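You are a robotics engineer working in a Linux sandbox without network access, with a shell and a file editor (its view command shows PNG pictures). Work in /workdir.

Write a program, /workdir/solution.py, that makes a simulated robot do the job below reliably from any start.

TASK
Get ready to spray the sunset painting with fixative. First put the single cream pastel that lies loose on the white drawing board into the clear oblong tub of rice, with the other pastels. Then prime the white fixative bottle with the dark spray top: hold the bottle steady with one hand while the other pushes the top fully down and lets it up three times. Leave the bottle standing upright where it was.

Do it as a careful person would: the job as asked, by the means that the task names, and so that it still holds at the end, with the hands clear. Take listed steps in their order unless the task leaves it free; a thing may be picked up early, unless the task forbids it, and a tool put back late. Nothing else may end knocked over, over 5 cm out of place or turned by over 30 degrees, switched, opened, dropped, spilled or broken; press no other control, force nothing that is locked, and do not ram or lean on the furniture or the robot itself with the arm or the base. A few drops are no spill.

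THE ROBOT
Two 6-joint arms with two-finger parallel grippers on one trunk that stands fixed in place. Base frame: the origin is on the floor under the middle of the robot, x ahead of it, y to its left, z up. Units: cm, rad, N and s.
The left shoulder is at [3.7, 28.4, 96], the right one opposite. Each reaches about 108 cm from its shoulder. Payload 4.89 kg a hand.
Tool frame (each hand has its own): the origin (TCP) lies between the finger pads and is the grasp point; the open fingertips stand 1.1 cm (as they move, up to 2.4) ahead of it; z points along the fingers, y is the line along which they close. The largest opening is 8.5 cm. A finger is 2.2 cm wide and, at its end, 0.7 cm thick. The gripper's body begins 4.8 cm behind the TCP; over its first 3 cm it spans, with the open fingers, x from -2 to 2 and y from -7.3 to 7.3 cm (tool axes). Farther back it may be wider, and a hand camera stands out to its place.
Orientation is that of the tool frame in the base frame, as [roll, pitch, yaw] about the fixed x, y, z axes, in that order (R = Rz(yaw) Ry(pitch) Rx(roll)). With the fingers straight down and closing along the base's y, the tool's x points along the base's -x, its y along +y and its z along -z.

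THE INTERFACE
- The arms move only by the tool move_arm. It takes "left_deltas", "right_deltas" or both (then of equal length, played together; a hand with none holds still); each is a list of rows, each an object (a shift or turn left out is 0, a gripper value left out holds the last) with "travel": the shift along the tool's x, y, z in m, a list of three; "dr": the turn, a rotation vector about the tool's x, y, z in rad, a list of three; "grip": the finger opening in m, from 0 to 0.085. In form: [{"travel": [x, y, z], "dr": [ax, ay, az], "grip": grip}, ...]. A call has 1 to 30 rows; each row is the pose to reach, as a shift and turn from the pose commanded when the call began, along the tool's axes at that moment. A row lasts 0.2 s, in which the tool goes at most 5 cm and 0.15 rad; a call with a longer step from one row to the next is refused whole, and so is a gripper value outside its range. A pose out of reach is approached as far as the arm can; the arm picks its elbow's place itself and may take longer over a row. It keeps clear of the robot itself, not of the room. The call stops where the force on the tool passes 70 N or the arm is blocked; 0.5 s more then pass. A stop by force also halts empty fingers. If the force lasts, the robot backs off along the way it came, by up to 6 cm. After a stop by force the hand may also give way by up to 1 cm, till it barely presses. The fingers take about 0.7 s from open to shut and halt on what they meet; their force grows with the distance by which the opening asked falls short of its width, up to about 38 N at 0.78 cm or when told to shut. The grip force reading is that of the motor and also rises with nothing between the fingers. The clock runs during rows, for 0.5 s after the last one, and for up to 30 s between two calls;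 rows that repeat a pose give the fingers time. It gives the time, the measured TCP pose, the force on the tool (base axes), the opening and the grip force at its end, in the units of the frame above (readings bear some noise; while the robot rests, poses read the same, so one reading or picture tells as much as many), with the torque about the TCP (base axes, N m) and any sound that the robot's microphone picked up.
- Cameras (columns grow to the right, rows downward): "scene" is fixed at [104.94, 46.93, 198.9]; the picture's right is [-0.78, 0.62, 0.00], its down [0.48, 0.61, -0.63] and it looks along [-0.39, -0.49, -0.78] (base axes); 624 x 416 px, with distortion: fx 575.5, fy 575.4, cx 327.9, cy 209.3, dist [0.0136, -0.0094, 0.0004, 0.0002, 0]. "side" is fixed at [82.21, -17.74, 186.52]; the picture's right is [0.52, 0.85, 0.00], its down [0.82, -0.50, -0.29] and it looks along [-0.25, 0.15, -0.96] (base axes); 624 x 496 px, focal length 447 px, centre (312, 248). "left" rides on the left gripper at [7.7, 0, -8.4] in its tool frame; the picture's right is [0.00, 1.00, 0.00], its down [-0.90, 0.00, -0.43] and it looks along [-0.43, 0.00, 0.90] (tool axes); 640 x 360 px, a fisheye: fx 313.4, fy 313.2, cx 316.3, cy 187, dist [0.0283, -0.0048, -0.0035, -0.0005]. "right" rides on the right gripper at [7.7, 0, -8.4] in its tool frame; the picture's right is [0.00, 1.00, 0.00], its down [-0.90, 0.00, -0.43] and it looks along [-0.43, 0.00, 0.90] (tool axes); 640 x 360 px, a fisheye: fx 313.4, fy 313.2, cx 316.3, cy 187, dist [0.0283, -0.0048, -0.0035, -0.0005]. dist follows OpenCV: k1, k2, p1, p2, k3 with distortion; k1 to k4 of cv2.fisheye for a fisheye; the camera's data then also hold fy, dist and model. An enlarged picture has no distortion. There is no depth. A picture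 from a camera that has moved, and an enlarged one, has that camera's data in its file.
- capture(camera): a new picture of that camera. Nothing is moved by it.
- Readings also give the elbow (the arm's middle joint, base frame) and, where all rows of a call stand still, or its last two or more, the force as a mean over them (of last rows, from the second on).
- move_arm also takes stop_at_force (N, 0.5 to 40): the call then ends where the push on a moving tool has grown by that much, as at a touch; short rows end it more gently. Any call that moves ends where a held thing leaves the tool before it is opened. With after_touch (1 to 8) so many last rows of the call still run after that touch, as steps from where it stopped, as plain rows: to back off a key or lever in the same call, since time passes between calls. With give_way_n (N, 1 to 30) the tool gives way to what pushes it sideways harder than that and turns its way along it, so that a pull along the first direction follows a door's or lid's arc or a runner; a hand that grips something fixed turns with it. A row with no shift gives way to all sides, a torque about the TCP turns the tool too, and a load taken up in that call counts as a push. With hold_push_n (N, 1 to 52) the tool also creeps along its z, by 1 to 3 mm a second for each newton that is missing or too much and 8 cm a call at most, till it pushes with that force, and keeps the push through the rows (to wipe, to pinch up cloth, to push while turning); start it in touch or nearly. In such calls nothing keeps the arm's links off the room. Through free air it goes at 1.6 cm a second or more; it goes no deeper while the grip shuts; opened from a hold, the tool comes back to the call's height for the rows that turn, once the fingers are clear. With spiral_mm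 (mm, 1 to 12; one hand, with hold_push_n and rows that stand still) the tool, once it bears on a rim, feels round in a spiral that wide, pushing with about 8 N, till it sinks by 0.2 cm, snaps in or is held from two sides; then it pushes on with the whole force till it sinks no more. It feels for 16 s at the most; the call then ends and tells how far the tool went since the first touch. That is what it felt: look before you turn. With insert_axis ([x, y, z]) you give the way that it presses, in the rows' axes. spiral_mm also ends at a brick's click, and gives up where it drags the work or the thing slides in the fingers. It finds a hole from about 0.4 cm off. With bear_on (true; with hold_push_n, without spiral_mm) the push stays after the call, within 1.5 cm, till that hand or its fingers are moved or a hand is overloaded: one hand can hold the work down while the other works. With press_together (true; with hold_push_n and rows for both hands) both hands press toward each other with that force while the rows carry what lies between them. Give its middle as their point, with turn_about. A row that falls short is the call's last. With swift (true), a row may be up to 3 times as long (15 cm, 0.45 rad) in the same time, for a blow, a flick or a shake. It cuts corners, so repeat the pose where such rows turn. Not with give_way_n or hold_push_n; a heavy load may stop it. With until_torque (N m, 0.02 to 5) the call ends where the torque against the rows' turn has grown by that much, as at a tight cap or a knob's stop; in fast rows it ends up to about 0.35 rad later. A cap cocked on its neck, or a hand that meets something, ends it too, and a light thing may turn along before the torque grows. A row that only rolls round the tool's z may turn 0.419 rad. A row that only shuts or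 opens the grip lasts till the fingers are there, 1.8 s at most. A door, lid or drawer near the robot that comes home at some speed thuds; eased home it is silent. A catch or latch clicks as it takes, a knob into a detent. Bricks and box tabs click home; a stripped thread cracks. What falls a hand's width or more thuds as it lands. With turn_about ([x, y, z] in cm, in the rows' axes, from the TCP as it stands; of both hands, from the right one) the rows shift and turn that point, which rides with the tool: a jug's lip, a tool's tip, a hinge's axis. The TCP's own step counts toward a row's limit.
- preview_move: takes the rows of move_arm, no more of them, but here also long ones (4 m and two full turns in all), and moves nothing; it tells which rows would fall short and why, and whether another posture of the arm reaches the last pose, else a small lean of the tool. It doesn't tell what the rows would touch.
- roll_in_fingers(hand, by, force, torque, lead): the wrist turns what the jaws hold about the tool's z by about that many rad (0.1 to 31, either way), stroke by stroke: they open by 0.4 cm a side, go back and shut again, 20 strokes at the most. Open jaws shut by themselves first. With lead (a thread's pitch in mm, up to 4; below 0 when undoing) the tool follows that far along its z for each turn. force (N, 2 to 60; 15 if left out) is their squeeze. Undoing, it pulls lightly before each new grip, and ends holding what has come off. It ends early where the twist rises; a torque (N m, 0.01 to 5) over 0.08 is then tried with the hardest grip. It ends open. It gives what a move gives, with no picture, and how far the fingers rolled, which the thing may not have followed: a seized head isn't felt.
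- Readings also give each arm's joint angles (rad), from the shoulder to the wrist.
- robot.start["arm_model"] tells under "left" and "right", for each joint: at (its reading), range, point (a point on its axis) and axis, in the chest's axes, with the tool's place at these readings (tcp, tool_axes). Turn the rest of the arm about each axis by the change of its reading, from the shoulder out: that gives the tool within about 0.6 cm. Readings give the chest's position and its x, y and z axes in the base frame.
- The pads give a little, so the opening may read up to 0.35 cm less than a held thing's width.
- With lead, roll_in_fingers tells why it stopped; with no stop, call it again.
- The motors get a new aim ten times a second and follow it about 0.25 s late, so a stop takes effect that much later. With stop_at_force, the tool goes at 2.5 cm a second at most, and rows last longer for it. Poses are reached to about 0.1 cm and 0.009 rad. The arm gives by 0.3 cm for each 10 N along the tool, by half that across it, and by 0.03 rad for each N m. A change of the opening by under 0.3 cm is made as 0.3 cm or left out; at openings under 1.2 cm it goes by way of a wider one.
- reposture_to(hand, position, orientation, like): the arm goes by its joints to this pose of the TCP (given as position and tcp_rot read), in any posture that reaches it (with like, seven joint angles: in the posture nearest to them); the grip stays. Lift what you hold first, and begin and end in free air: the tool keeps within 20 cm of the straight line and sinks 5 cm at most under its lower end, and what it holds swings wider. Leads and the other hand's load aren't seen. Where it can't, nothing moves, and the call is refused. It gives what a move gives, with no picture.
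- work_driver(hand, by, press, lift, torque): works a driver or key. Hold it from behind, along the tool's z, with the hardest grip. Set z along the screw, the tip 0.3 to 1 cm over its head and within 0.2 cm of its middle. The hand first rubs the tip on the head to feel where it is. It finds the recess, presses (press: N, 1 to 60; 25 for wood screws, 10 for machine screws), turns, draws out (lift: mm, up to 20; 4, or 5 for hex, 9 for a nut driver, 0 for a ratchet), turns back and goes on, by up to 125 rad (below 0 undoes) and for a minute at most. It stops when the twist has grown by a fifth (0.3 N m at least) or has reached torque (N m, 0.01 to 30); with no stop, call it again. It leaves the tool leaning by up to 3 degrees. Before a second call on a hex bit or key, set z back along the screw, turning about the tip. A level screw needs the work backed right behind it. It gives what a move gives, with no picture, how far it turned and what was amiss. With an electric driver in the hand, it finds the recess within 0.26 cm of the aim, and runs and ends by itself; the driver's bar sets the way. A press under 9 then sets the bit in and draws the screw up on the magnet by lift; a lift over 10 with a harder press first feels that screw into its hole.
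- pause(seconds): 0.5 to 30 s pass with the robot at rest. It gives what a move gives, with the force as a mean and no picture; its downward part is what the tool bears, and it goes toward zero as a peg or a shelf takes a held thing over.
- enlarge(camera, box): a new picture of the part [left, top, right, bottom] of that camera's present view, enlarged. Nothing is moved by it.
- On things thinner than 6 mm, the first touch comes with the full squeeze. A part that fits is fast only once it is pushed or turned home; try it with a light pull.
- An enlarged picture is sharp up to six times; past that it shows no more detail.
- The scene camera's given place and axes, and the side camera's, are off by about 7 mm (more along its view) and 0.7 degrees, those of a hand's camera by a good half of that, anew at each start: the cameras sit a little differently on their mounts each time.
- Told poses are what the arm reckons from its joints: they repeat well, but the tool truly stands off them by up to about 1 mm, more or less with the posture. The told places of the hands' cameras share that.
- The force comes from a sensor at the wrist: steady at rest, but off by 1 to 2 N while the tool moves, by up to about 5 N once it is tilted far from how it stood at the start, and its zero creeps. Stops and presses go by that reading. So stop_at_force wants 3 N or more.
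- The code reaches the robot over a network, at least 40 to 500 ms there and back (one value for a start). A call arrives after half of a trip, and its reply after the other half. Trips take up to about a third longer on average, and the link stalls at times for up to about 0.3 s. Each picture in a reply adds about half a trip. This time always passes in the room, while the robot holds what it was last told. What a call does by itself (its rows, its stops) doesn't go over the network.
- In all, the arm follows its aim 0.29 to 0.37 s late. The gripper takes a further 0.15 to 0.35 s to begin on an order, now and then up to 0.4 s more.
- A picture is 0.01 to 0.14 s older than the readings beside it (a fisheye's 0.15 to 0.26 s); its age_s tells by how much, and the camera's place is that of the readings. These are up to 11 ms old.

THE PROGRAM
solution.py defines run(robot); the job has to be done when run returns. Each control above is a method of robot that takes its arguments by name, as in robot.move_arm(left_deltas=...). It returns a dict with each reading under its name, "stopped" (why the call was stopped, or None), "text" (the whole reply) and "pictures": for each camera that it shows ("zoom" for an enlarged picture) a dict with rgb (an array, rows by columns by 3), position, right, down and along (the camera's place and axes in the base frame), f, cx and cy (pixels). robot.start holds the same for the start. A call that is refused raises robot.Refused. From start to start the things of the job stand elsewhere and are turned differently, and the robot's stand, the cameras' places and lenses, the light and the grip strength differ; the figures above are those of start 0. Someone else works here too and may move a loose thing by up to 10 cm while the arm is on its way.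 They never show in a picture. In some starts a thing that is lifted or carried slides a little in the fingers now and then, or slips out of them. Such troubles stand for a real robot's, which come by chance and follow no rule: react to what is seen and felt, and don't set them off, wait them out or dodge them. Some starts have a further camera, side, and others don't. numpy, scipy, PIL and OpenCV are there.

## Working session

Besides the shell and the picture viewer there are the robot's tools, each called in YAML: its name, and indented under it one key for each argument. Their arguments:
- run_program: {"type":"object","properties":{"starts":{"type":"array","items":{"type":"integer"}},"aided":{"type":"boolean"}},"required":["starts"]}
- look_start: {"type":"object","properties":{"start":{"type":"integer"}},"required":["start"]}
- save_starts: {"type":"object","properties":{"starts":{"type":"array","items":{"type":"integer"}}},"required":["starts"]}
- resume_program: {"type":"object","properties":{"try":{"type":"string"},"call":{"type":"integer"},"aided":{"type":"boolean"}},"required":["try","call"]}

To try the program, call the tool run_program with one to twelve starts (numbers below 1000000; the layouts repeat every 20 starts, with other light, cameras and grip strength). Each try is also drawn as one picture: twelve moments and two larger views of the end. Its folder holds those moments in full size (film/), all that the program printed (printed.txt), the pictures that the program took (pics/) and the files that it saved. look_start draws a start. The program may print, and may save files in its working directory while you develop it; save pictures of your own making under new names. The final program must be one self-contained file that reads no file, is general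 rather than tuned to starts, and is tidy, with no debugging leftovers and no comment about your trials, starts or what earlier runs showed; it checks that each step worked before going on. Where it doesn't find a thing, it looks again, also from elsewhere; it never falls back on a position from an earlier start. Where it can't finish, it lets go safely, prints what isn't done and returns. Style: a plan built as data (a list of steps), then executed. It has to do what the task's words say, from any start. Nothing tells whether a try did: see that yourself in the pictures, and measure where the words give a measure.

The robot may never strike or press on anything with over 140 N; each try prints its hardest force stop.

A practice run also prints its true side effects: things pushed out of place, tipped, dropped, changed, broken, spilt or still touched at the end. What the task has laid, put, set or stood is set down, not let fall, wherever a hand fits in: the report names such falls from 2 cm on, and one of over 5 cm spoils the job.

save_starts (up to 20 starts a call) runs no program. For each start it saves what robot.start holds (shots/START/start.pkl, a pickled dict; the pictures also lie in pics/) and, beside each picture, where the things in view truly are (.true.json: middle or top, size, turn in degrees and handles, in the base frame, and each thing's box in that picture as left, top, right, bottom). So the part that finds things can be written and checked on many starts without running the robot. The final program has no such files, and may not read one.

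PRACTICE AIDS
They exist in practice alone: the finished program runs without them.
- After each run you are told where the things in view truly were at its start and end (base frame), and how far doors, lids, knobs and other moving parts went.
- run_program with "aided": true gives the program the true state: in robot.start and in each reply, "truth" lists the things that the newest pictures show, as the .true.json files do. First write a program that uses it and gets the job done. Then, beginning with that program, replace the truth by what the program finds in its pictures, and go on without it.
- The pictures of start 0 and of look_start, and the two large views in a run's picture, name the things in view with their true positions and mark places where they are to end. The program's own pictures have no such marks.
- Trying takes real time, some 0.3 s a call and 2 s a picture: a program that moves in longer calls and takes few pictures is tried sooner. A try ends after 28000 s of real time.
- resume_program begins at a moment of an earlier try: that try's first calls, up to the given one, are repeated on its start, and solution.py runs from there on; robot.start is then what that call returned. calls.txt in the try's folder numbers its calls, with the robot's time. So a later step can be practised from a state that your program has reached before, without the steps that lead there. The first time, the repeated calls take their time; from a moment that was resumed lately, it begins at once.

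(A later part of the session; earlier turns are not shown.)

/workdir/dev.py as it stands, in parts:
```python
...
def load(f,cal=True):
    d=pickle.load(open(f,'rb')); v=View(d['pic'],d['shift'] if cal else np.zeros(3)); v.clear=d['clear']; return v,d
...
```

View /workdir/v/a.png

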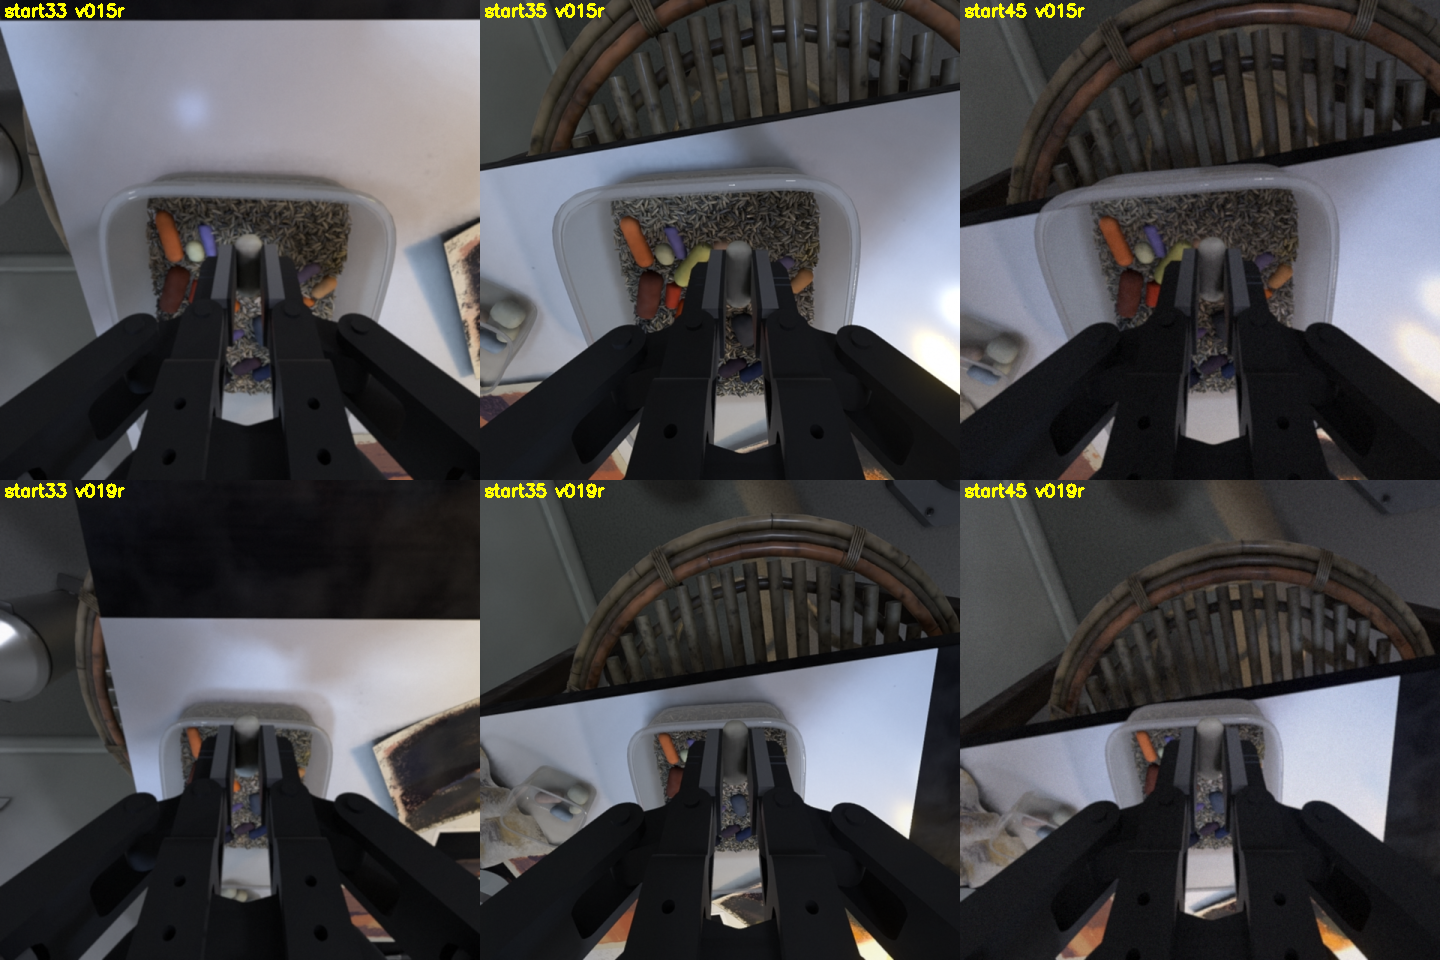

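```bash
cd /workdir && sed -n '/find the bottle/,$p' runs/006_start36/log.txt | cut -c1-260 | grep -v "find_bottle\|camera_shift\|capture" | sed 's/stopped in row.*along as t/STOP/' | head -50; ls runs/006_start36 runs/006_start36/film; python - <<'E'
import pickle
d=pickle.load(open('runs/006_start36/start.pkl','rb'))
for t in d['truth']: print(t)
E
```

```text
## find the bottle
      26 47.8 l [76.23, 34.99, 116.09] [-0.7, -0.5, 0.3] 8.51 0.0 
      28 50.7 l [75.71, 35.01, 107.96] [-0.4, -1.7, -0.6] 8.51 0.0 
## hold the bottle where both hands reach it
      29 52.8 l [75.71, 34.99, 94.93] [-0.4, -1.4, -0.4] 8.51 0.1 
      31 55.0 l [84.73, 36.3, 89.04] [-0.5, -1.8, -0.7] 8.51 0.0 
      33 57.1 l [91.93, 36.79, 88.99] [-1.0, -1.6, -1.1] 8.51 0.1 
      35 59.8 l [91.95, 36.81, 89.01] [-0.7, -1.7, -0.6] 5.52 38.2 
    bare_table 351 first [[87.39 31.86 80.  ]] [0.0s]
      36 60.9 l [91.98, 36.82, 89.92] [0.0, -1.5, -3.4] 5.52 38.2 
      37 66.0 l [73.88, 17.83, 89.93] [0.3, -0.7, -1.0] 5.52 38.8 
      38 67.1 l [73.86, 17.82, 89.93] [0.2, -1.3, -0.5] 5.52 39.1 STOPh
      39 69.0 l [73.86, 17.81, 89.93] [-0.4, -1.4, -1.0] 6.16 0.1 
      40 70.7 l [73.86, 17.82, 89.93] [-0.5, -1.2, -1.2] 8.51 0.1 
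      42 71.8 l [74.93, 18.02, 89.0] [-0.8, -1.6, -0.5] 8.51 0.1 
      44 73.7 l [74.96, 18.04, 88.99] [-0.7, -2.1, -0.1] 5.52 31.0 
## aim at the spray top
      45 77.8 r [73.56, 17.02, 109.44] [-0.3, -0.4, 0.8] 0.0 29.5 
## push the top the first time
      47 79.6 r [74.5, 17.66, 103.79] [0.5, 0.0, 1.3] 0.0 30.2 
      48 81.6 r [74.45, 17.69, 102.79] [-0.3, -0.2, 1.8] 0.0 29.4 STOP
      49 82.7 r [74.45, 17.69, 102.77] [0.0, -0.2, 7.2] 0.0 28.5 
      50 83.8 r [74.45, 17.66, 102.69] [-0.5, -0.4, 13.0] 0.0 29.0 
      51 84.9 r [74.47, 17.68, 102.48] [-2.4, -0.9, 15.5] 0.0 29.2 
      52 86.2 r [74.44, 17.69, 102.26] [-2.5, -1.5, 18.0] 0.0 29.2 
      53 87.2 r [74.43, 17.66, 102.12] [0.0, -0.2, 22.8] 0.0 28.9 
      54 88.3 r [74.43, 17.66, 102.12] [-1.6, -0.1, 27.8] 0.0 28.7 
      55 90.2 r [74.58, 17.76, 103.94] [-0.1, 0.1, 0.5] 0.0 29.4 
## push the top the second time
      56 91.1 r [74.45, 17.69, 103.79] [0.3, -0.4, 0.5] 0.0 29.6 
      57 93.2 r [74.4, 17.68, 102.76] [-0.1, 0.7, 1.9] 0.0 28.7 STOP
      58 94.5 r [74.37, 17.66, 102.73] [-0.1, 0.0, 8.2] 0.0 28.8 
      59 95.8 r [74.39, 17.65, 102.66] [0.2, -0.4, 13.1] 0.0 29.5 
      60 96.9 r [74.38, 17.64, 102.47] [-2.1, -1.0, 15.0] 0.0 28.7 
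      61 98.0 r [74.35, 17.66, 102.28] [-0.2, -0.6, 18.0] 0.0 28.6 
      62 99.1 r [74.38, 17.63, 102.08] [-2.0, -1.3, 22.0] 0.0 29.1 
      63 100.2 r [74.37, 17.63, 102.08] [-1.4, -0.8, 26.1] 0.0 29.0 
      64 102.0 r [74.48, 17.63, 103.94] [0.2, 0.1, 0.6] 0.0 29.6 
## push the top the third time
      65 102.9 r [74.46, 17.72, 103.76] [0.5, -0.3, 0.5] 0.0 29.5 
      66 105.0 r [74.46, 17.72, 102.77] [0.1, 0.0, 1.2] 0.0 28.9 STOP
      67 106.3 r [74.44, 17.7, 102.75] [0.4, 0.2, 7.5] 0.0 28.7 
      68 107.4 r [74.43, 17.71, 102.68] [0.4, 0.3, 12.2] 0.0 29.2 
      69 108.5 r [74.43, 17.7, 102.47] [-0.6, -0.5, 15.4] 0.0 29.0 
      70 109.5 r [74.44, 17.73, 102.25] [-0.8, -0.3, 18.6] 0.0 29.1 
      71 110.6 r [74.41, 17.71, 102.14] [0.8, 0.3, 22.8] 0.0 29.5 
      72 111.7 r [74.4, 17.7, 102.13] [-1.9, 0.2, 27.5] 0.0 29.0 
      73 113.6 r [74.52, 17.71, 103.94] [0.0, 0.1, 0.3] 0.0 29.2 
## take the right hand off the top
      74 114.5 r [74.52, 17.8, 104.29] [0.4, -0.2, 0.4] 0.0 29.3 
runs/006_start36:
calls.txt
film
film.png
log.txt
pics
printed.txt
solution.py
start.pkl
v000l.pkl
v000r.pkl
v002r.pkl
v004r.pkl
v005r.pkl
v007r.pkl
v015r.pkl
v023r.pkl
v027l.pkl
v030l.pkl
v032l.pkl
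v034l.pkl
v041l.pkl
v043l.pkl
v046r.pkl
v081l.pkl
v083l.pkl

runs/006_start36/film:
00_0s.png
01_12s.png
02_26s.png
03_39s.png
04_51s.png
05_66s.png
06_72s.png
07_84s.png
08_96s.png
09_108s.png
10_125s.png
11_138s.png
{'name': 'cream pastel', 'centre': [70.4, -15.5, 80.7], 'size': [3.1, 1.2, 1.1], 'yaw': -120.0, 'tilt': 0, 'foot_top_z': [80.2, 81.2]}
{'name': 'rice tub', 'centre': [84.3, -24.5, 82.8], 'size': [21.1, 14.6, 5.3], 'yaw': -139.0, 'tilt': 0, 'foot_top_z': [80.2, 85.4]}
{'name': 'fixative bottle', 'centre': [92.1, 36.8, 89.0], 'size': [5.6, 5.6, 18.1], 'yaw': 125.0, 'tilt': 0, 'foot_top_z': [80.0, 98.1]}
{'name': 'fixative pump', 'centre': [92.1, 36.8, 99.6], 'handles': [[92.1, 36.8, 100.3]], 'moves': 'slides', 'axis': [0.0, 0.0, -1.0], 'now': -0.0, 'shut_open': [0.0, 0.6]}
```

View /workdir/runs/006_start36/film.png

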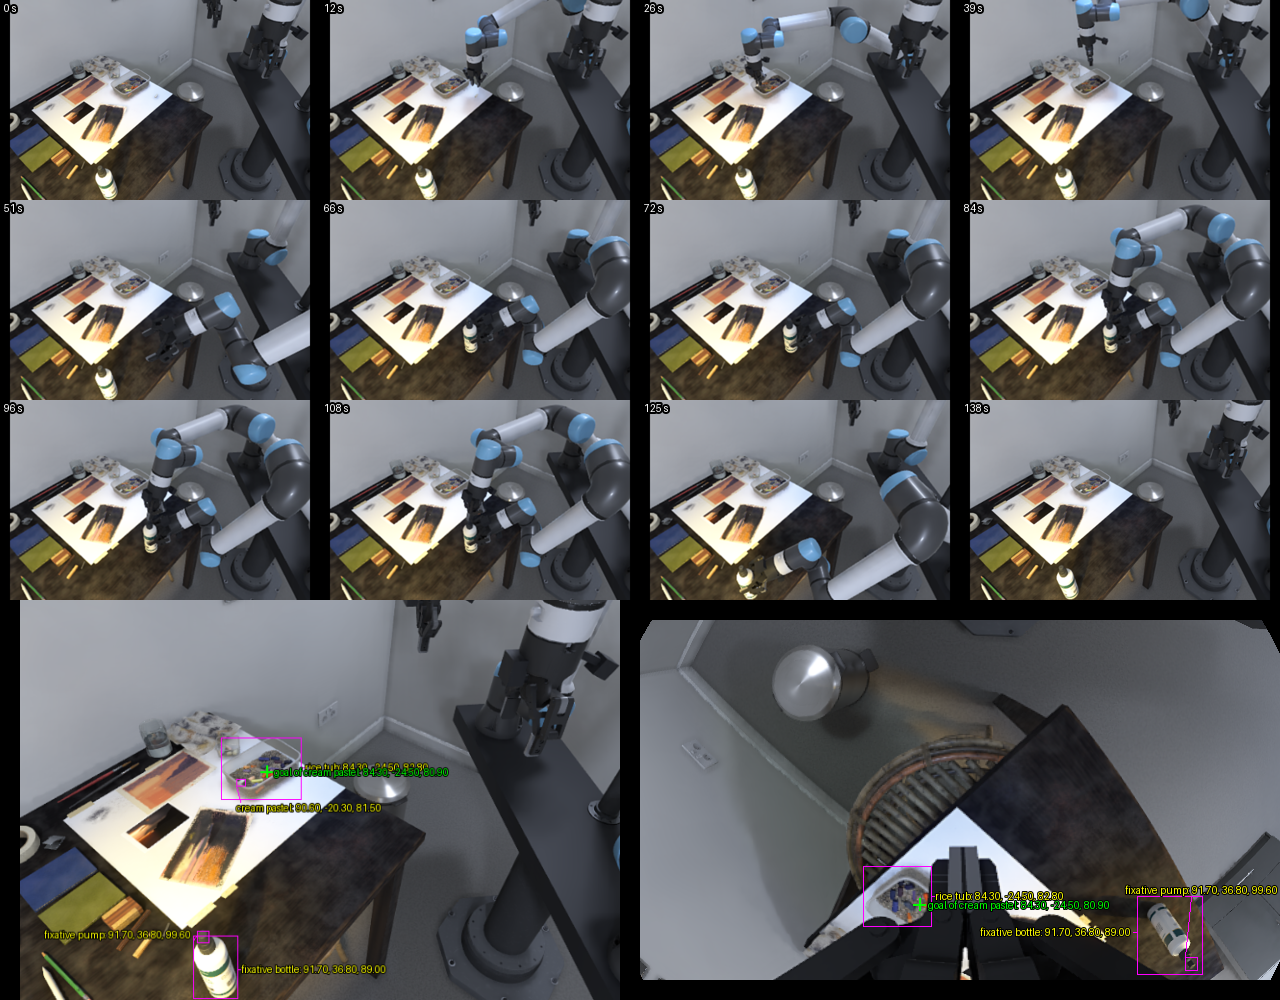

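```bash
cd /workdir; ls; cat build.sh; wc -l src/*; cat src/a_base.py
```

```text
build.sh
dev.py
fing.py
geo.py
lib0.py
mont.py
o1.py
pics
prof.py
runs
shots
show.py
solution.py
src
start0
t2.py
t3.py
t4.py
t5.py
t6.py
t_bot.py
tab.py
v
#!/bin/sh
cat src/a_base.py src/b_board.py src/c_bottle.py src/d_hand.py src/e_poses.py src/f_job.py > solution.py
[ "$1" = dev ] && cat src/z_spy.py >> solution.py
python -c "import ast;ast.parse(open('solution.py').read())" && wc -l solution.py
  184 src/a_base.py
  158 src/b_board.py
   70 src/c_bottle.py
   72 src/collect.py
  164 src/d_hand.py
  110 src/e_poses.py
  442 src/f_job.py
   51 src/z_spy.py
 1251 total
"""Lay the loose cream pastel in the rice tub, then prime the fixative bottle.

The right hand moves the pastel and works the spray top.  The left hand holds
the bottle; where the right one cannot reach it, the left one stands it nearer
for the priming and then puts it back.  Units are cm, rad and N, base frame.
"""
from collections import Counter, namedtuple
from functools import partial
from itertools import combinations, product

import cv2
import numpy as np
from scipy import ndimage
from scipy.spatial import KDTree
from scipy.spatial.transform import Rotation

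UP = np.array([0.0, 0.0, 1.0])

# Heights of the work surfaces; each is confirmed by touch before it is relied on.
TABLE_Z, BOARD_Z, RICE_Z = 80.0, 80.2, 80.85

# Sizes of the things.
PASTEL_LENGTH, PASTEL_WIDTH, PASTEL_HEIGHT = 3.1, 1.2, 1.1
RIM_HALF, RIM_CORNER, RIM_Z = np.array([10.55, 7.3]), 3.0, 85.45
RICE_HALF, RICE_CORNER = np.array([9.6, 6.4]), 1.8
BOTTLE_RADIUS, BOTTLE_HEIGHT = 2.8, 20.3
TOP_Z, PUMP_TRAVEL = TABLE_Z + BOTTLE_HEIGHT, 0.6

WIDE_OPEN = 8.5


# ---------------------------------------------------------------- geometry

def direction(angle):
    """Level unit vector with the given heading."""
    return np.array([np.cos(angle), np.sin(angle), 0.0])


def heading_of(vector):
    return float(np.arctan2(vector[1], vector[0]))


def wrap(angle, period=2 * np.pi):
    return (angle + period / 2) % period - period / 2


def turn_between(axes, other):
    """Rotation vector, in the base frame, that takes one orientation to another."""
    return Rotation.from_matrix(other @ axes.T).as_rotvec()


def at_height(xy, z):
    """The points xy (one or many), put at height z."""
    xy = np.asarray(xy, float)[..., :2]
    return np.concatenate([xy, np.full(xy.shape[:-1] + (1,), float(z))], -1)


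def level_distance(a, b):
    return np.linalg.norm(np.asarray(a)[..., :2] - np.asarray(b)[..., :2], axis=-1)


def tool_axes(heading, lean=0.0):
    """Fingers down, then leant toward the heading; they close level, across it."""
    return Rotation.from_euler("ZY", [heading, np.pi - lean]).as_matrix()


def tip_ahead(opening):
    """How far the fingertips stand ahead of the TCP at this opening."""
    return float(np.interp(opening, [0, 1.2, 2.8, 5.6, WIDE_OPEN], [2.4, 2.35, 2.23, 1.85, 1.1]))


def outside_oblong(xy, centre, yaw, half, corner):
    """Distance of points from a rounded rectangle; negative inside."""
    offset = np.asarray(xy)[..., :2] - centre[:2]
    local = np.stack([offset @ direction(yaw)[:2], offset @ direction(yaw + np.pi / 2)[:2]], -1)
    q = np.abs(local) - (half - corner)
    return np.linalg.norm(np.maximum(q, 0), axis=-1) + np.minimum(q.max(-1), 0) - corner


def grid(centre, half, step):
    """Square grid of level points round a centre; rows run along x, columns along y."""
    ticks = np.arange(-round(half / step), round(half / step) + 1) * step
    return np.stack(np.meshgrid(centre[0] + ticks, centre[1] + ticks, indexing="ij"), -1)


# ---------------------------------------------------------------- pictures

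def blur(image, sigma):
    return cv2.GaussianBlur(np.asarray(image, np.float32), (0, 0), sigma)


def median_blur(image, low, high, radius):
    """Median over a square of pixels, for values from low to high."""
    levels = np.clip((image - low) / (high - low) * 255 + 0.5, 0, 255).astype(np.uint8)
    return cv2.medianBlur(levels, 2 * radius + 1).astype(np.float32) / 255 * (high - low) + low


def lookup(image, u, v):
    """Bilinear samples of an image at pixel places of any shape."""
    count, width = u.size, 1024
    maps = [np.resize(np.asarray(m, np.float32), (-(-count // width), width)) for m in (u, v)]
    values = cv2.remap(image, *maps, cv2.INTER_LINEAR, borderMode=cv2.BORDER_REPLICATE)
    return values.reshape((-1,) + image.shape[2:])[:count].reshape(u.shape + image.shape[2:])


class View:
    """A picture with its camera; shift corrects the camera's told place, in its own axes."""

    def __init__(self, picture, shift=(0.0, 0.0, 0.0), blockers=()):
        self.picture = picture
        self.rgb = np.asarray(picture["rgb"], np.float32)
        self.axes = np.array([picture[k] for k in ("right", "down", "along")], float)
        self.position = np.array(picture["position"], float) + np.asarray(shift) @ self.axes
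        self.clear = np.zeros(self.rgb.shape[:2], np.uint8)
        self.clear[2:-2, 2:-2] = 1
        for corners in blockers:
            u, v = self.project(corners)
            outline = np.stack([u, v], -1)[u > -1e4].astype(np.int32)
            if len(outline) > 2:
                cv2.fillConvexPoly(self.clear, cv2.convexHull(outline), 0)

    def project(self, points):
        """Pixel columns and rows of points; far off the picture for those behind it."""
        x, y, z = np.moveaxis((np.asarray(points) - self.position) @ self.axes.T, -1, 0)
        picture, k = self.picture, self.picture.get("dist")
        if picture.get("model") == "fisheye":
            radius = np.hypot(x, y) + 1e-9
            angle = np.arctan2(radius, z)
            ahead = angle < 1.4
            scale = angle * np.polyval([k[3], k[2], k[1], k[0], 1], angle ** 2) / radius
            u, v = x * scale, y * scale
        else:
            ahead = z > 0.2 * np.hypot(x, y)
            u, v = x / np.where(ahead, z, 1), y / np.where(ahead, z, 1)
            if k is not None:
                r2 = u * u + v * v
                ahead = ahead & (r2 < 2)
                scale = np.polyval([k[4], k[1], k[0], 1], r2)
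                u, v = (u * scale + 2 * k[2] * u * v + k[3] * (r2 + 2 * u * u),
                        v * scale + 2 * k[3] * u * v + k[2] * (r2 + 2 * v * v))
        return (np.where(ahead, picture["f"] * u + picture["cx"], -1e4),
                np.where(ahead, picture.get("fy", picture["f"]) * v + picture["cy"], -1e4))

    def pixels_per_cm(self, point):
        return self.picture["f"] / np.linalg.norm(point - self.position)

    def sample(self, points, image=None):
        """Colours (or values of another image of this size) at points, and which are in sight."""
        u, v = self.project(points)
        return lookup(self.rgb if image is None else image, u, v), lookup(self.clear, u, v) > 0

    def smoothed(self, point, size):
        """The picture blurred by so many cm, as seen at a point."""
        return blur(self.rgb, max(0.4, size * self.pixels_per_cm(point)))


def brightness(rgb):
    return np.log(rgb.mean(-1) + 6.0)


def camera_shift(view, backdrop, tcp, axes):
    """Error of a hand camera's told place, from where its wide open fingertips show.

    The backdrop is the brightest that each pixel has been, so the fingers stand out in it.
    Gives None where one of them does not stand out well enough.
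    """
    pad, tip, gap = WIDE_OPEN / 2, tip_ahead(WIDE_OPEN), 0.06
    edges = [((1.1, pad + 0.1, tip), (1.1, pad + 0.6, tip), (1, 0, 1)),
             ((1.0, pad, tip), (-1.0, pad, tip), (0, -1, 1)),
             ((-1.1, pad, tip - 0.1), (-1.1, pad, tip - 1.0), (-1, -1, 0))]
    line = np.concatenate([np.linspace(a, b, 7) * (1, s, 1) for a, b, _ in edges for s in (1, -1)])
    out = np.concatenate([np.tile(n, (7, 1)) * (1, s, 1) for _, _, n in edges for s in (1, -1)])
    inner, outer = (tcp + (line + s * gap * out) @ axes.T for s in (-1, 1))
    image = blur(np.log(backdrop + 6.0), 0.7)
    best = np.zeros(3)
    for ticks in (np.linspace(-1.44, 1.44, 25), np.linspace(-0.12, 0.12, 9)):
        shifts = best + np.array(list(product(ticks, repeat=3)))
        moved = (shifts @ view.axes)[:, None]
        contrast = view.sample(outer - moved, image)[0] - view.sample(inner - moved, image)[0]
        match = np.tanh(contrast / 0.5).reshape(len(shifts), len(edges), 2, -1).mean((1, 3))
        index = np.argmax(match.sum(1))
        best = shifts[index]
    return best if match[index].min() > 0.7 else None
```

```bash
cd /workdir; cat src/b_board.py
```

```text
# ---------------------------------------------------------------- finding what is on the board

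Found = namedtuple("Found", "place yaw score")
RiceMap = namedtuple("RiceMap", "plane step crowding")

# Least scores at which a fit is taken for the thing.
TUB_SCORE, PASTEL_SCORE, BOTTLE_SCORE = 0.55, 0.55, 0.42


def disc(radius, step, hole=-1.0):
    distance = np.linalg.norm(grid((0, 0), radius, step), axis=-1)
    return ((distance <= radius) & (distance > hole)).astype(np.uint8)


def mean_under(kernel, image, seen):
    """Mean of the seen pixels under a kernel at every place, and the share of them that is seen."""
    kernel = kernel.astype(np.float32) / kernel.sum()
    total, share = (cv2.filter2D(x.astype(np.float32), -1, kernel, borderType=cv2.BORDER_CONSTANT)
                    for x in (image * seen, seen))
    return total / np.maximum(share, 1e-3), share


def best_oblong(plane, step, half, corner, margin, rate):
    """Place and turn of the rounded oblong that rates best on a grid.

    rate(inside, around) gets kernels for the oblong and the margin round it and gives a map.
    """
    offsets = grid((0, 0), np.linalg.norm(half) + margin, step)

    def attempt(yaw):
        outside = outside_oblong(offsets, np.zeros(2), yaw, half, corner)
        score = rate(outside < 0, (outside > 0) & (outside < margin))
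        return Found(plane.reshape(-1, 3)[np.argmax(score)], wrap(yaw, np.pi), float(score.max()))

    rough = max(map(attempt, np.radians(np.arange(0, 180, 12))), key=lambda f: f.score)
    return max(map(attempt, rough.yaw + np.radians(np.arange(-8, 9, 2))), key=lambda f: f.score)


def find_board(views, centre, half):
    """Points of the table that most views show as white, with the gaps between them filled."""
    plane = grid(centre, half, 1.0)
    votes = np.zeros(plane.shape[:2])
    for view in views:
        light = brightness(view.rgb)
        value, seen = view.sample(at_height(plane, BOARD_Z), light)
        votes += seen * np.where(value > np.percentile(light, 99) - 0.3, 1.0, -1.0)
    white = ndimage.binary_opening(votes > 0, disc(1.5, 1.0))
    labels, count = ndimage.label(ndimage.binary_dilation(white, disc(2.0, 1.0)))
    if count == 0:
        return np.zeros((0, 2))
    largest = white & (labels == np.argmax(np.bincount(labels[white])))
    filled = np.zeros(white.shape, np.uint8)
    cv2.fillConvexPoly(filled, cv2.convexHull(cv2.findNonZero(largest.astype(np.uint8))), 1)
    return plane[filled > 0]


def board_distance(points, board):
    return KDTree(board).query(points[..., :2])[0]


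def graininess(view, plane):
    """How much each point of a grid looks like rice (0 to 1), and which points are in sight."""
    scale = view.pixels_per_cm(plane.mean((0, 1)))
    light = np.log(blur(view.rgb.mean(-1), max(0.6, 0.04 * scale)) + 20)
    ripple = np.abs(light - blur(light, max(1.2, 0.13 * scale)))
    ripple = median_blur(ripple, 0.0, 0.17, int(0.3 * scale) + 1)
    value, seen = view.sample(plane, ripple)
    return np.clip((value - 0.012) / 0.016, 0, 1), seen


def shades(view, plane, smoothing):
    """Lightness, warmth (red over blue) and tint (green over both) on a grid, and what is in sight."""
    rgb, seen = view.sample(plane, view.smoothed(plane.mean((0, 1)), smoothing))
    red, green, blue = np.moveaxis(np.log(rgb + 4), -1, 0)
    return brightness(rgb), red - blue, 2 * green - 1.1 * red - 0.9 * blue, seen


def find_tub(view, centre, half):
    """Best fit of the tub's oblong bed of rice; it scores over TUB_SCORE where it really shows."""
    step = 0.2
    plane = at_height(grid(centre, half + RICE_HALF[0], step), RICE_Z)
    grains, seen = graininess(view, plane)

    def rate(inside, around):
        rice, shown = mean_under(inside, grains, seen)
        beyond, rim_shown = mean_under(around, grains, seen)
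        return (rice - beyond) * np.minimum(np.minimum(shown, rim_shown) / 0.55, 1)

    return best_oblong(plane, step, RICE_HALF, RICE_CORNER, 1.0, rate)


def in_tub(points, tub):
    return outside_oblong(points, tub.place, tub.yaw, RICE_HALF, RICE_CORNER) < -0.6


def map_rice(view, tub):
    """Map of the tub that tells how near each point is to anything but bare rice."""
    step = 0.2
    plane = at_height(grid(tub.place, RICE_HALF[0] + 2, step), RICE_Z)
    light, warmth, tint, seen = shades(view, plane + 0.4 * UP, 0.2)
    rice = seen & (outside_oblong(plane, tub.place, tub.yaw, RICE_HALF, RICE_CORNER) < -0.3)
    colour = np.stack([light / 3, 0.6 * warmth, tint], -1)
    bare = rice & (np.linalg.norm(colour - np.median(colour[rice], 0), axis=-1) < 0.18)
    bare &= graininess(view, plane)[0] > 0.5
    return RiceMap(plane, step, np.maximum(1 - step * ndimage.distance_transform_edt(bare) / 0.7, 0))


def cream_on_board(view, plane, step):
    """How much each point looks like cream on the white board, and how little it lies loose there.

    Cream is a little greener than the board, in lamplight, daylight and shade alike.
    """
    light, warmth, tint, seen = shades(view, plane, 0.06)
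    pale = seen & (light > np.percentile(brightness(view.rgb), 97) - 1.0)
    even = blur(np.abs(tint - blur(tint, 3)) + np.abs(light - blur(light, 3)) / 3, 2) < 0.016
    board = cv2.morphologyEx((pale & even).astype(np.uint8), cv2.MORPH_OPEN, disc(0.8, step)) > 0
    if board.sum() < 200:
        return np.zeros(seen.shape), 0.0, seen

    def against_board(channel):
        usual = np.median(channel[board])
        return channel - usual - blur((channel - usual) * board, 25) / (blur(board, 25) + 0.02)

    cream = np.interp(against_board(tint), [0.015, 0.05, 0.11, 0.16], [0, 1, 1, 0])
    cream *= pale & (np.abs(against_board(warmth) - 0.1) < 0.3)
    ring = disc(3.4, step, hole=2.2)
    bare, clutter = mean_under(ring, board, seen)[0], mean_under(ring, pale & ~board, seen)[0]
    return cream, np.maximum(clutter - 0.2, 0) + 2 * np.maximum(0.25 - bare, 0), seen


def cream_on_dark(view, plane, step):
    """The same for rice or wood, where the pastel is much lighter than the ground and has no hue."""
    light, warmth, tint, seen = shades(view, plane, 0.1)
    lighter = light - median_blur(light, 2.0, 5.6, round(2.5 / step))
    warmer = warmth - median_blur(warmth, -1.0, 1.0, round(2.5 / step))
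    cream = np.interp(lighter, [0.3, 0.5], [0, 1]) * np.interp(warmer, [0.08, 0.18], [1, 0])
    return cream * np.interp(np.abs(tint), [0.08, 0.13], [1, 0]), 0.12, seen


def find_pastel(view, centre, half, ground, allowed=None):
    """The cream pastel lying on the board, the rice or the table; None if it does not show."""
    step = 0.1
    plane = at_height(grid(centre, half + 3, step), ground)
    cue = cream_on_board if ground == BOARD_Z else cream_on_dark
    cream, doubt, seen = cue(view, plane + PASTEL_HEIGHT / 2 * UP, step)
    more_cream, shown = mean_under(disc(2.9, step, hole=2.0), cream, seen)
    doubt = doubt + 2 * more_cream + 0.6 * np.maximum(0.85 - shown, 0)
    doubt = doubt + (np.abs(plane[..., :2] - centre[:2]).max(-1) > half)
    if allowed is not None:
        doubt = doubt + ~allowed(plane)

    def rate(inside, around):
        body, shown = mean_under(inside, cream, seen)
        return (body - mean_under(around, cream, seen)[0]) * np.minimum(shown / 0.7, 1) - doubt

    pastel = best_oblong(plane, step, np.array([PASTEL_LENGTH, PASTEL_WIDTH]) / 2, 0.45, 0.6, rate)
    return pastel if pastel.score > PASTEL_SCORE else None
```

```bash
cd /workdir; cat src/c_bottle.py src/d_hand.py
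```

```text
# ---------------------------------------------------------------- finding the bottle

# Radius and heights of the outline: the white body, the dark collar and the dark head.
BOTTLE_OUTLINE = [(BOTTLE_RADIUS, np.linspace(0.7, 13.5, 12)), (1.35, [15.8, 16.4, 17.0]),
                  (0.75, [19.0, 19.5, 20.0])]
# Level edges that face the camera: radius, height, and +1 where the lighter side is above.
BOTTLE_RINGS = [(BOTTLE_RADIUS, 0.1, 1), (BOTTLE_RADIUS, 1.7, -1), (BOTTLE_RADIUS, 2.35, 1),
                (BOTTLE_RADIUS, 9.9, -1), (BOTTLE_RADIUS, 12.05, 1), (1.35, 15.4, -1)]


def bottle_match(view, image, places, gap):
    """How well an upright bottle at each place explains the edges of a view.

    Gives the summed match of the edges in sight and their number; the two
    sides of an edge are sampled a gap (cm) away from it.
    """
    foot = at_height(places, TABLE_Z)[:, None]
    toward = at_height(view.position - foot, 0)
    distance = np.maximum(np.linalg.norm(toward, axis=-1, keepdims=True), BOTTLE_RADIUS + 0.1)
    toward /= distance
    across = np.cross(UP, toward)

    def contrast(first, second):
        (a, seen_a), (b, seen_b) = view.sample(first, image), view.sample(second, image)
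        return np.tanh((a - b) / 0.35), seen_a & seen_b

    parts = []
    for (radius, heights), side in product(BOTTLE_OUTLINE, (1, -1)):
        sine = radius / distance
        normal = toward * sine + side * across * np.sqrt(1 - sine ** 2)
        edge = foot + radius * normal + np.outer(heights, UP)
        value, seen = contrast(edge - gap * normal, edge + gap * normal)
        parts.append((np.abs(value) if radius == BOTTLE_RADIUS else -value, seen))
    turns = np.linspace(-0.95, 0.95, 7)[:, None]
    for radius, height, sign in BOTTLE_RINGS:
        edge = foot + radius * (toward * np.cos(turns) + across * np.sin(turns)) + height * UP
        value, seen = contrast(edge + gap * UP, edge - gap * UP)
        parts.append((sign * value, seen))
    values, seen = (np.concatenate(p, 1) for p in zip(*parts))
    return (values * seen).sum(1), seen.sum(1)


def find_bottle(views, centre, half):
    """Best fit of the upright bottle within a square round a centre."""
    best, step = np.asarray(centre, float)[:2], 0.8 if half > 16 else 0.4
    while True:
        places = grid(best, half, step).reshape(-1, 2)
        middle, total, count = at_height(best, TABLE_Z + BOTTLE_HEIGHT / 2), 0, 0
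        for view in views:
            gap = max(0.6 * step, 1.2 / view.pixels_per_cm(middle), 0.08)
            image = brightness(view.smoothed(middle, 0.5 * gap))
            match, seen = bottle_match(view, image, places, gap)
            total, count = total + match, count + seen
        score = total / np.maximum(count + 10, 40)
        best = places[np.argmax(score)]
        if step < 0.06:
            return Found(at_height(best, TABLE_Z), 0.0, float(score.max()))
        half, step = 2.5 * step, step / 2.8


def bare_table(view, board, near):
    """Points of the bare table top beside the board, the nearest to a given point first."""
    plane = at_height(grid(near, 45, 1.0), TABLE_Z)
    light, seen = view.sample(plane, brightness(view.smoothed(near, 0.4)))
    beside = seen & (np.abs(board_distance(plane, board) - 11) < 4.5)
    order = np.argsort(level_distance(plane[beside], near))
    wood = seen & (light < np.median(light[beside][order[:250]]) + 0.55)
    bare = ndimage.binary_erosion(wood, disc(BOTTLE_RADIUS + 2, 1.0))
    return plane[beside][order][bare[beside][order]]

# ---------------------------------------------------------------- the hands

class Failure(Exception):
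    """The job cannot go on."""


    """A step did not work out; the plan goes on from the named step."""

    def __init__(self, step, why):
        super().__init__(why)
        self.step = step


def box_corners(x, y, z):
    return np.array(list(product(x, y, z)), float)


def finger_parts(opening):
    """Corners, in the tool frame, of convex parts that make up the two fingers."""
    pad, tip = opening / 2, tip_ahead(opening)
    parts = [
        np.r_[box_corners((-1.1, 1.1), (pad, pad + 0.8), [tip]),
              box_corners((-1.1, 1.1), (pad, pad + 1.5), (tip - 1.2, tip - 3.8))],
        np.r_[box_corners((-2.0, 2.0), (pad, pad + 1.9), [tip - 3.8]),
              box_corners((-2.0, 2.0), (pad, pad + 3.2), (tip - 4.7, tip - 6.0))],
        np.r_[box_corners((-2.0, 2.0), (pad, pad + 3.2), [tip - 6.0]),
              box_corners((-2.0, 2.0), (0.0, max(pad + 3.2, 6.0)), [-8.0])],
    ]
    return [part * (1, side, 1) for part in parts for side in (1, -1)]


class Hand:
    """One arm with its gripper and camera.  Both hands share the newest readings."""

    WRIST_TO_TCP, WRIST_LINK, PLANE_OFFSET, LONGEST_STRETCH = 24.2, 10.0, 13.4, 80.3

    def __init__(self, robot, name, readings):
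        self.robot, self.name, self.readings = robot, name, readings
        self.base = np.add(robot.start["arm_model"][name]["point"][0], robot.start["chest position"])
        self.offset = -np.sign(self.base[1]) * self.PLANE_OFFSET
        self.rest = self.position, self.axes
        self.lens = robot.start["pictures"][name]
        self.mount = {k: self.lens[k] @ self.axes for k in ("right", "down", "along")}
        self.mount["position"] = (self.lens["position"] - self.position) @ self.axes
        self.shift, self.backdrop, self.calibrations = np.zeros(3), 0.0, 0
        self.calibrate(self.lens)

    @property
    def position(self):
        return np.array(self.readings[self.name + "_position"], float)

    @property
    def axes(self):
        return Rotation.from_euler("xyz", self.readings[self.name + "_tcp_rot"]).as_matrix()

    @property
    def opening(self):
        return float(self.readings[self.name + "_grip_width"])

    @property
    def force(self):
        return np.array(self.readings[self.name + "_contact_force"], float)

    @property
    def tip(self):
        return self.position + self.axes[:, 2] * tip_ahead(self.opening)

    # -- reach

    def heading_to(self, point):
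        """Heading of the plane in which the arm bends when it reaches for a point."""
        distance = max(level_distance(point, self.base), 2 * self.PLANE_OFFSET)
        return heading_of(np.asarray(point)[:2] - self.base[:2]) - np.arcsin(self.offset / distance)

    def reaches(self, position, axes):
        wrist = position - self.WRIST_TO_TCP * axes[:, 2]
        sideways = direction(self.heading_to(wrist) + np.pi / 2)
        link = np.cross(axes[:, 2], sideways)
        wrist = wrist - self.WRIST_LINK * link / np.linalg.norm(link) - self.offset * sideways
        return np.linalg.norm(wrist - self.base) < self.LONGEST_STRETCH

    # -- moving

    def step_by(self, travel, turn=(0.0, 0.0, 0.0), speed=15.0, grip=None, dwell=0, **options):
        """One straight move, given in the base frame; tells why it stopped early, if it did."""
        travel, turn = np.asarray(travel) @ self.axes, np.asarray(turn) @ self.axes
        count = np.ceil(max(np.linalg.norm(travel) / (0.2 * speed), np.linalg.norm(turn) / 0.12, 1))
        count = int(min(count, 30 - dwell))
        shares = list(np.arange(1, count + 1) / count) + [1.0] * dwell
        rows = [{"travel": (travel * s / 100).tolist(), "dr": (turn * s).tolist()} for s in shares]
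        if grip is not None:
            rows = [dict(row, grip=float(np.clip(grip, 0, WIDE_OPEN)) / 100) for row in rows]
        reply = self.robot.move_arm(**{self.name + "_deltas": rows}, **options)
        self.readings.update(reply)
        return reply["stopped"]

    def move(self, position, axes=None, holding=None, **options):
        """Go straight to a pose through free air.

        Returns False where the thing of the width given as holding has left the fingers.
        """
        axes = self.axes if axes is None else axes
        for attempt in range(4):
            travel = position - self.position
            turn = turn_between(self.axes, axes)
            if attempt and np.linalg.norm(travel) < 0.35 and np.linalg.norm(turn) < 0.03:
                return True
            stopped = self.step_by(travel, turn, **options)
            if holding is not None and not self.holds(holding):
                return False
            if stopped and "force" in stopped:
                raise Failure(f"the {self.name} hand ran into something")
        if np.linalg.norm(position - self.position) > 1.5:
            raise Failure(f"the {self.name} hand cannot get to {np.round(position)}")
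        return True

    def feel(self, travel, speed=1.2, force=3.5):
        """Go slowly by travel; tells whether a touch ended the move."""
        stopped = self.step_by(travel, speed=speed, stop_at_force=force)
        return bool(stopped) and "force" in stopped

    def grip(self, opening):
        self.step_by(np.zeros(3), grip=opening, dwell=1)

    def holds(self, width):
        return abs(self.opening - width) < 0.3

    # -- looking

    def calibrate(self, picture):
        if self.opening > WIDE_OPEN - 0.1 and self.calibrations < 3:
            self.backdrop = np.maximum(self.backdrop, np.mean(picture["rgb"], -1))
            shift = camera_shift(View(picture), self.backdrop, self.position, self.axes)
            if shift is not None:
                self.shift, self.calibrations = shift, self.calibrations + 1

    def view_of(self, picture):
        """The picture as a view in which the hand's own fingers, and what they hold, are blanked."""
        tip = tip_ahead(self.opening)
        parts = finger_parts(self.opening)
        if self.opening < 1.6:
            parts.append(box_corners((-2.4, 2.4), (-0.8, 0.8), (tip, tip - 2)))
        return View(picture, self.shift, [self.position + part @ self.axes.T for part in parts])

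    def look(self):
        picture = self.robot.capture(camera=self.name)["pictures"][self.name]
        self.calibrate(picture)
        return self.view_of(picture)

    def look_closely(self, centre, radius):
        """Enlarged view of the board round a centre."""
        camera = dict(self.lens, **{k: self.axes @ v for k, v in self.mount.items()})
        camera["position"] = camera["position"] + self.position
        ring = [at_height(centre, BOARD_Z) + radius * direction(a) for a in np.arange(16) * np.pi / 8]
        u, v = View(camera, self.shift).project(np.array(ring))
        rows, columns = self.lens["rgb"].shape[:2]
        left, right = np.clip([u.min(), u.max()], 0, columns).astype(int).tolist()
        top, bottom = np.clip([v.min(), v.max()], 0, rows).astype(int).tolist()
        if min(right - left, bottom - top) < 20:
            return self.look()
        reply = self.robot.enlarge(camera=self.name, box=[left, top, right, bottom])
        return self.view_of(reply["pictures"]["zoom"])
```

```bash
cd /workdir; cat src/e_poses.py
```

```text
# ---------------------------------------------------------------- choosing poses

# Where the TCP is when the fingertips touch the ground, how the tool stands, how far the
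# fingers are open before or after, and how wide the pastel is between them.
Pinch = namedtuple("Pinch", "position heading lean opening width")

HOVER = 8.0          # how far back along the fingers the hand waits and looks
ROOM = 0.9           # wanted gap between the hand and the tub
MOST_TURN = 2.3      # of the hand about the vertical, from straight along the arm


def hand_outline(opening):
    """Points all over the fingers, the palm, the camera and the wrist, in the tool frame."""
    parts = finger_parts(opening) + [box_corners((-3.8, 3.8), (-4.0, 4.0), (-7.8, -17.0)),
                                     box_corners((4.0, 10.2), (-3.0, 3.0), (-7.0, -13.0)),
                                     box_corners((-6.0, 6.0), (-6.0, 6.0), (-17.0, -30.0))]
    points = np.concatenate([np.linspace(a, b, 9) for part in parts for a, b in combinations(part, 2)])
    return np.unique(points.round(2), axis=0)


def clearance(points, tub, bottle):
    """Least gap from points to the tub's wall and to a wide berth round the bottle."""
    wall = np.hypot(outside_oblong(points, tub.place, tub.yaw, RIM_HALF, RIM_CORNER),
                    np.maximum(points[:, 2] - RIM_Z, 0))
    berth = np.hypot(np.maximum(level_distance(points, bottle) - BOTTLE_RADIUS, 0),
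                     np.maximum(points[:, 2] - TOP_Z, 0)) - 1.5
    return min(wall.min(), berth.min())


def pinch_at(point, heading, lean, opening, width):
    """The pinch that has the lowest part of the pads on both sides of a point on the ground."""
    tip, slope = tip_ahead(opening), np.sin(lean)
    pads = tool_axes(heading, lean) @ (1.4 * slope, 0.0, tip)
    height = point[2] + tip * np.cos(lean) + 1.1 * abs(slope)
    return Pinch(at_height(point - pads, height), heading, lean, opening, width)


def axes_of(pinch):
    return tool_axes(pinch.heading, pinch.lean)


def over_rim(pinch):
    """Place straight above a pinch at which the fingertips pass over the tub's rim."""
    return at_height(pinch.position, pinch_at(RIM_Z * UP, *pinch[1:]).position[2] + 1.0)


def can_do(hand, pinch):
    axes = axes_of(pinch)
    places = pinch.position, over_rim(pinch), pinch.position - HOVER * axes[:, 2]
    return (abs(wrap(pinch.heading - hand.heading_to(pinch.position))) < MOST_TURN
            and all(hand.reaches(place, axes) for place in places))


def choose_grasp(hand, pastel, tub, bottle):
    """The plainest pinch on the pastel that keeps clear: by its sides, skewed, leant or by its ends."""
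    ways = [(np.radians(flip + skew), PASTEL_WIDTH, abs(skew) / 45)
            for flip in (0, 180) for skew in (0, 15, -15, 30, -30)]
    ways += [(np.radians(turn), PASTEL_LENGTH, 0.8) for turn in (90, -90)]
    options = []
    for turn, width, awkwardness in ways:
        opening = PASTEL_WIDTH + (PASTEL_LENGTH - PASTEL_WIDTH) * abs(np.sin(turn)) + 1.4
        outline = hand_outline(opening)
        for lean in np.radians([0, 12, -12, 24, -24]):
            pinch = pinch_at(pastel.place, pastel.yaw + turn, lean, opening, width)
            if not can_do(hand, pinch):
                continue
            axes = axes_of(pinch)
            gap = min(clearance(pinch.position + (outline - (0, 0, back)) @ axes.T, tub, bottle)
                      for back in (0, 3))
            cost = (awkwardness + 1.3 * abs(lean) + 4 * max(ROOM - gap, 0)
                    + 0.2 * np.linalg.norm(turn_between(hand.axes, axes)))
            if gap > 0.2:
                options.append((cost, pinch))
    if not options:
        raise Failure("the right hand cannot get at the pastel")
    return min(options, key=lambda option: option[0])[1]


def choose_laying(hand, grasp, rice, tub, bottle):
    """The pinch that lays the pastel on the barest rice at which the hand keeps clear of the wall."""
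    opening = grasp.width + 0.8
    outline, offsets = hand_outline(opening), grid((0, 0), 3.2, rice.step)
    chosen = in_tub(rice.plane, tub) & np.all(np.indices(rice.crowding.shape) % 2 == 0, 0)
    spots, options = rice.plane[chosen], []
    for turn in np.radians(np.arange(-165, 181, 15)):
        half = np.array([PASTEL_LENGTH, opening + 1.4]) / 2
        footprint = outside_oblong(offsets, np.zeros(2), grasp.heading + turn, half, 0.5) < 0
        crowding = mean_under(footprint, rice.crowding, np.ones(chosen.shape))[0][chosen]
        costs = 4 * crowding + 0.01 * level_distance(spots, tub.place) + 0.12 * abs(turn)
        options += [(cost + 3 * tilt, spot, turn, tilt)
                    for tilt in (0.0, 0.35) for cost, spot in zip(costs, spots) if cost < 3]
    for _, spot, turn, tilt in sorted(options, key=lambda option: option[0]):
        pinch = pinch_at(spot, grasp.heading + turn, grasp.lean + tilt, opening, grasp.width)
        if can_do(hand, pinch):
            if clearance(pinch.position + outline @ axes_of(pinch).T, tub, bottle) > ROOM:
                return pinch
    raise Failure("the right hand reaches no free spot in the tub")


def pushing_pose(hand, bottle, height):
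    """Pose of the shut hand with its fingertips so far above the spray top."""
    axes = tool_axes(hand.heading_to(bottle), np.radians(18))
    return at_height(bottle, TOP_Z + height) - tip_ahead(0) * axes[:, 2], axes


def can_push(hand, bottle, margin):
    outward = direction(hand.heading_to(bottle))
    return hand.reaches(*pushing_pose(hand, bottle + margin * outward, 3.0))
```

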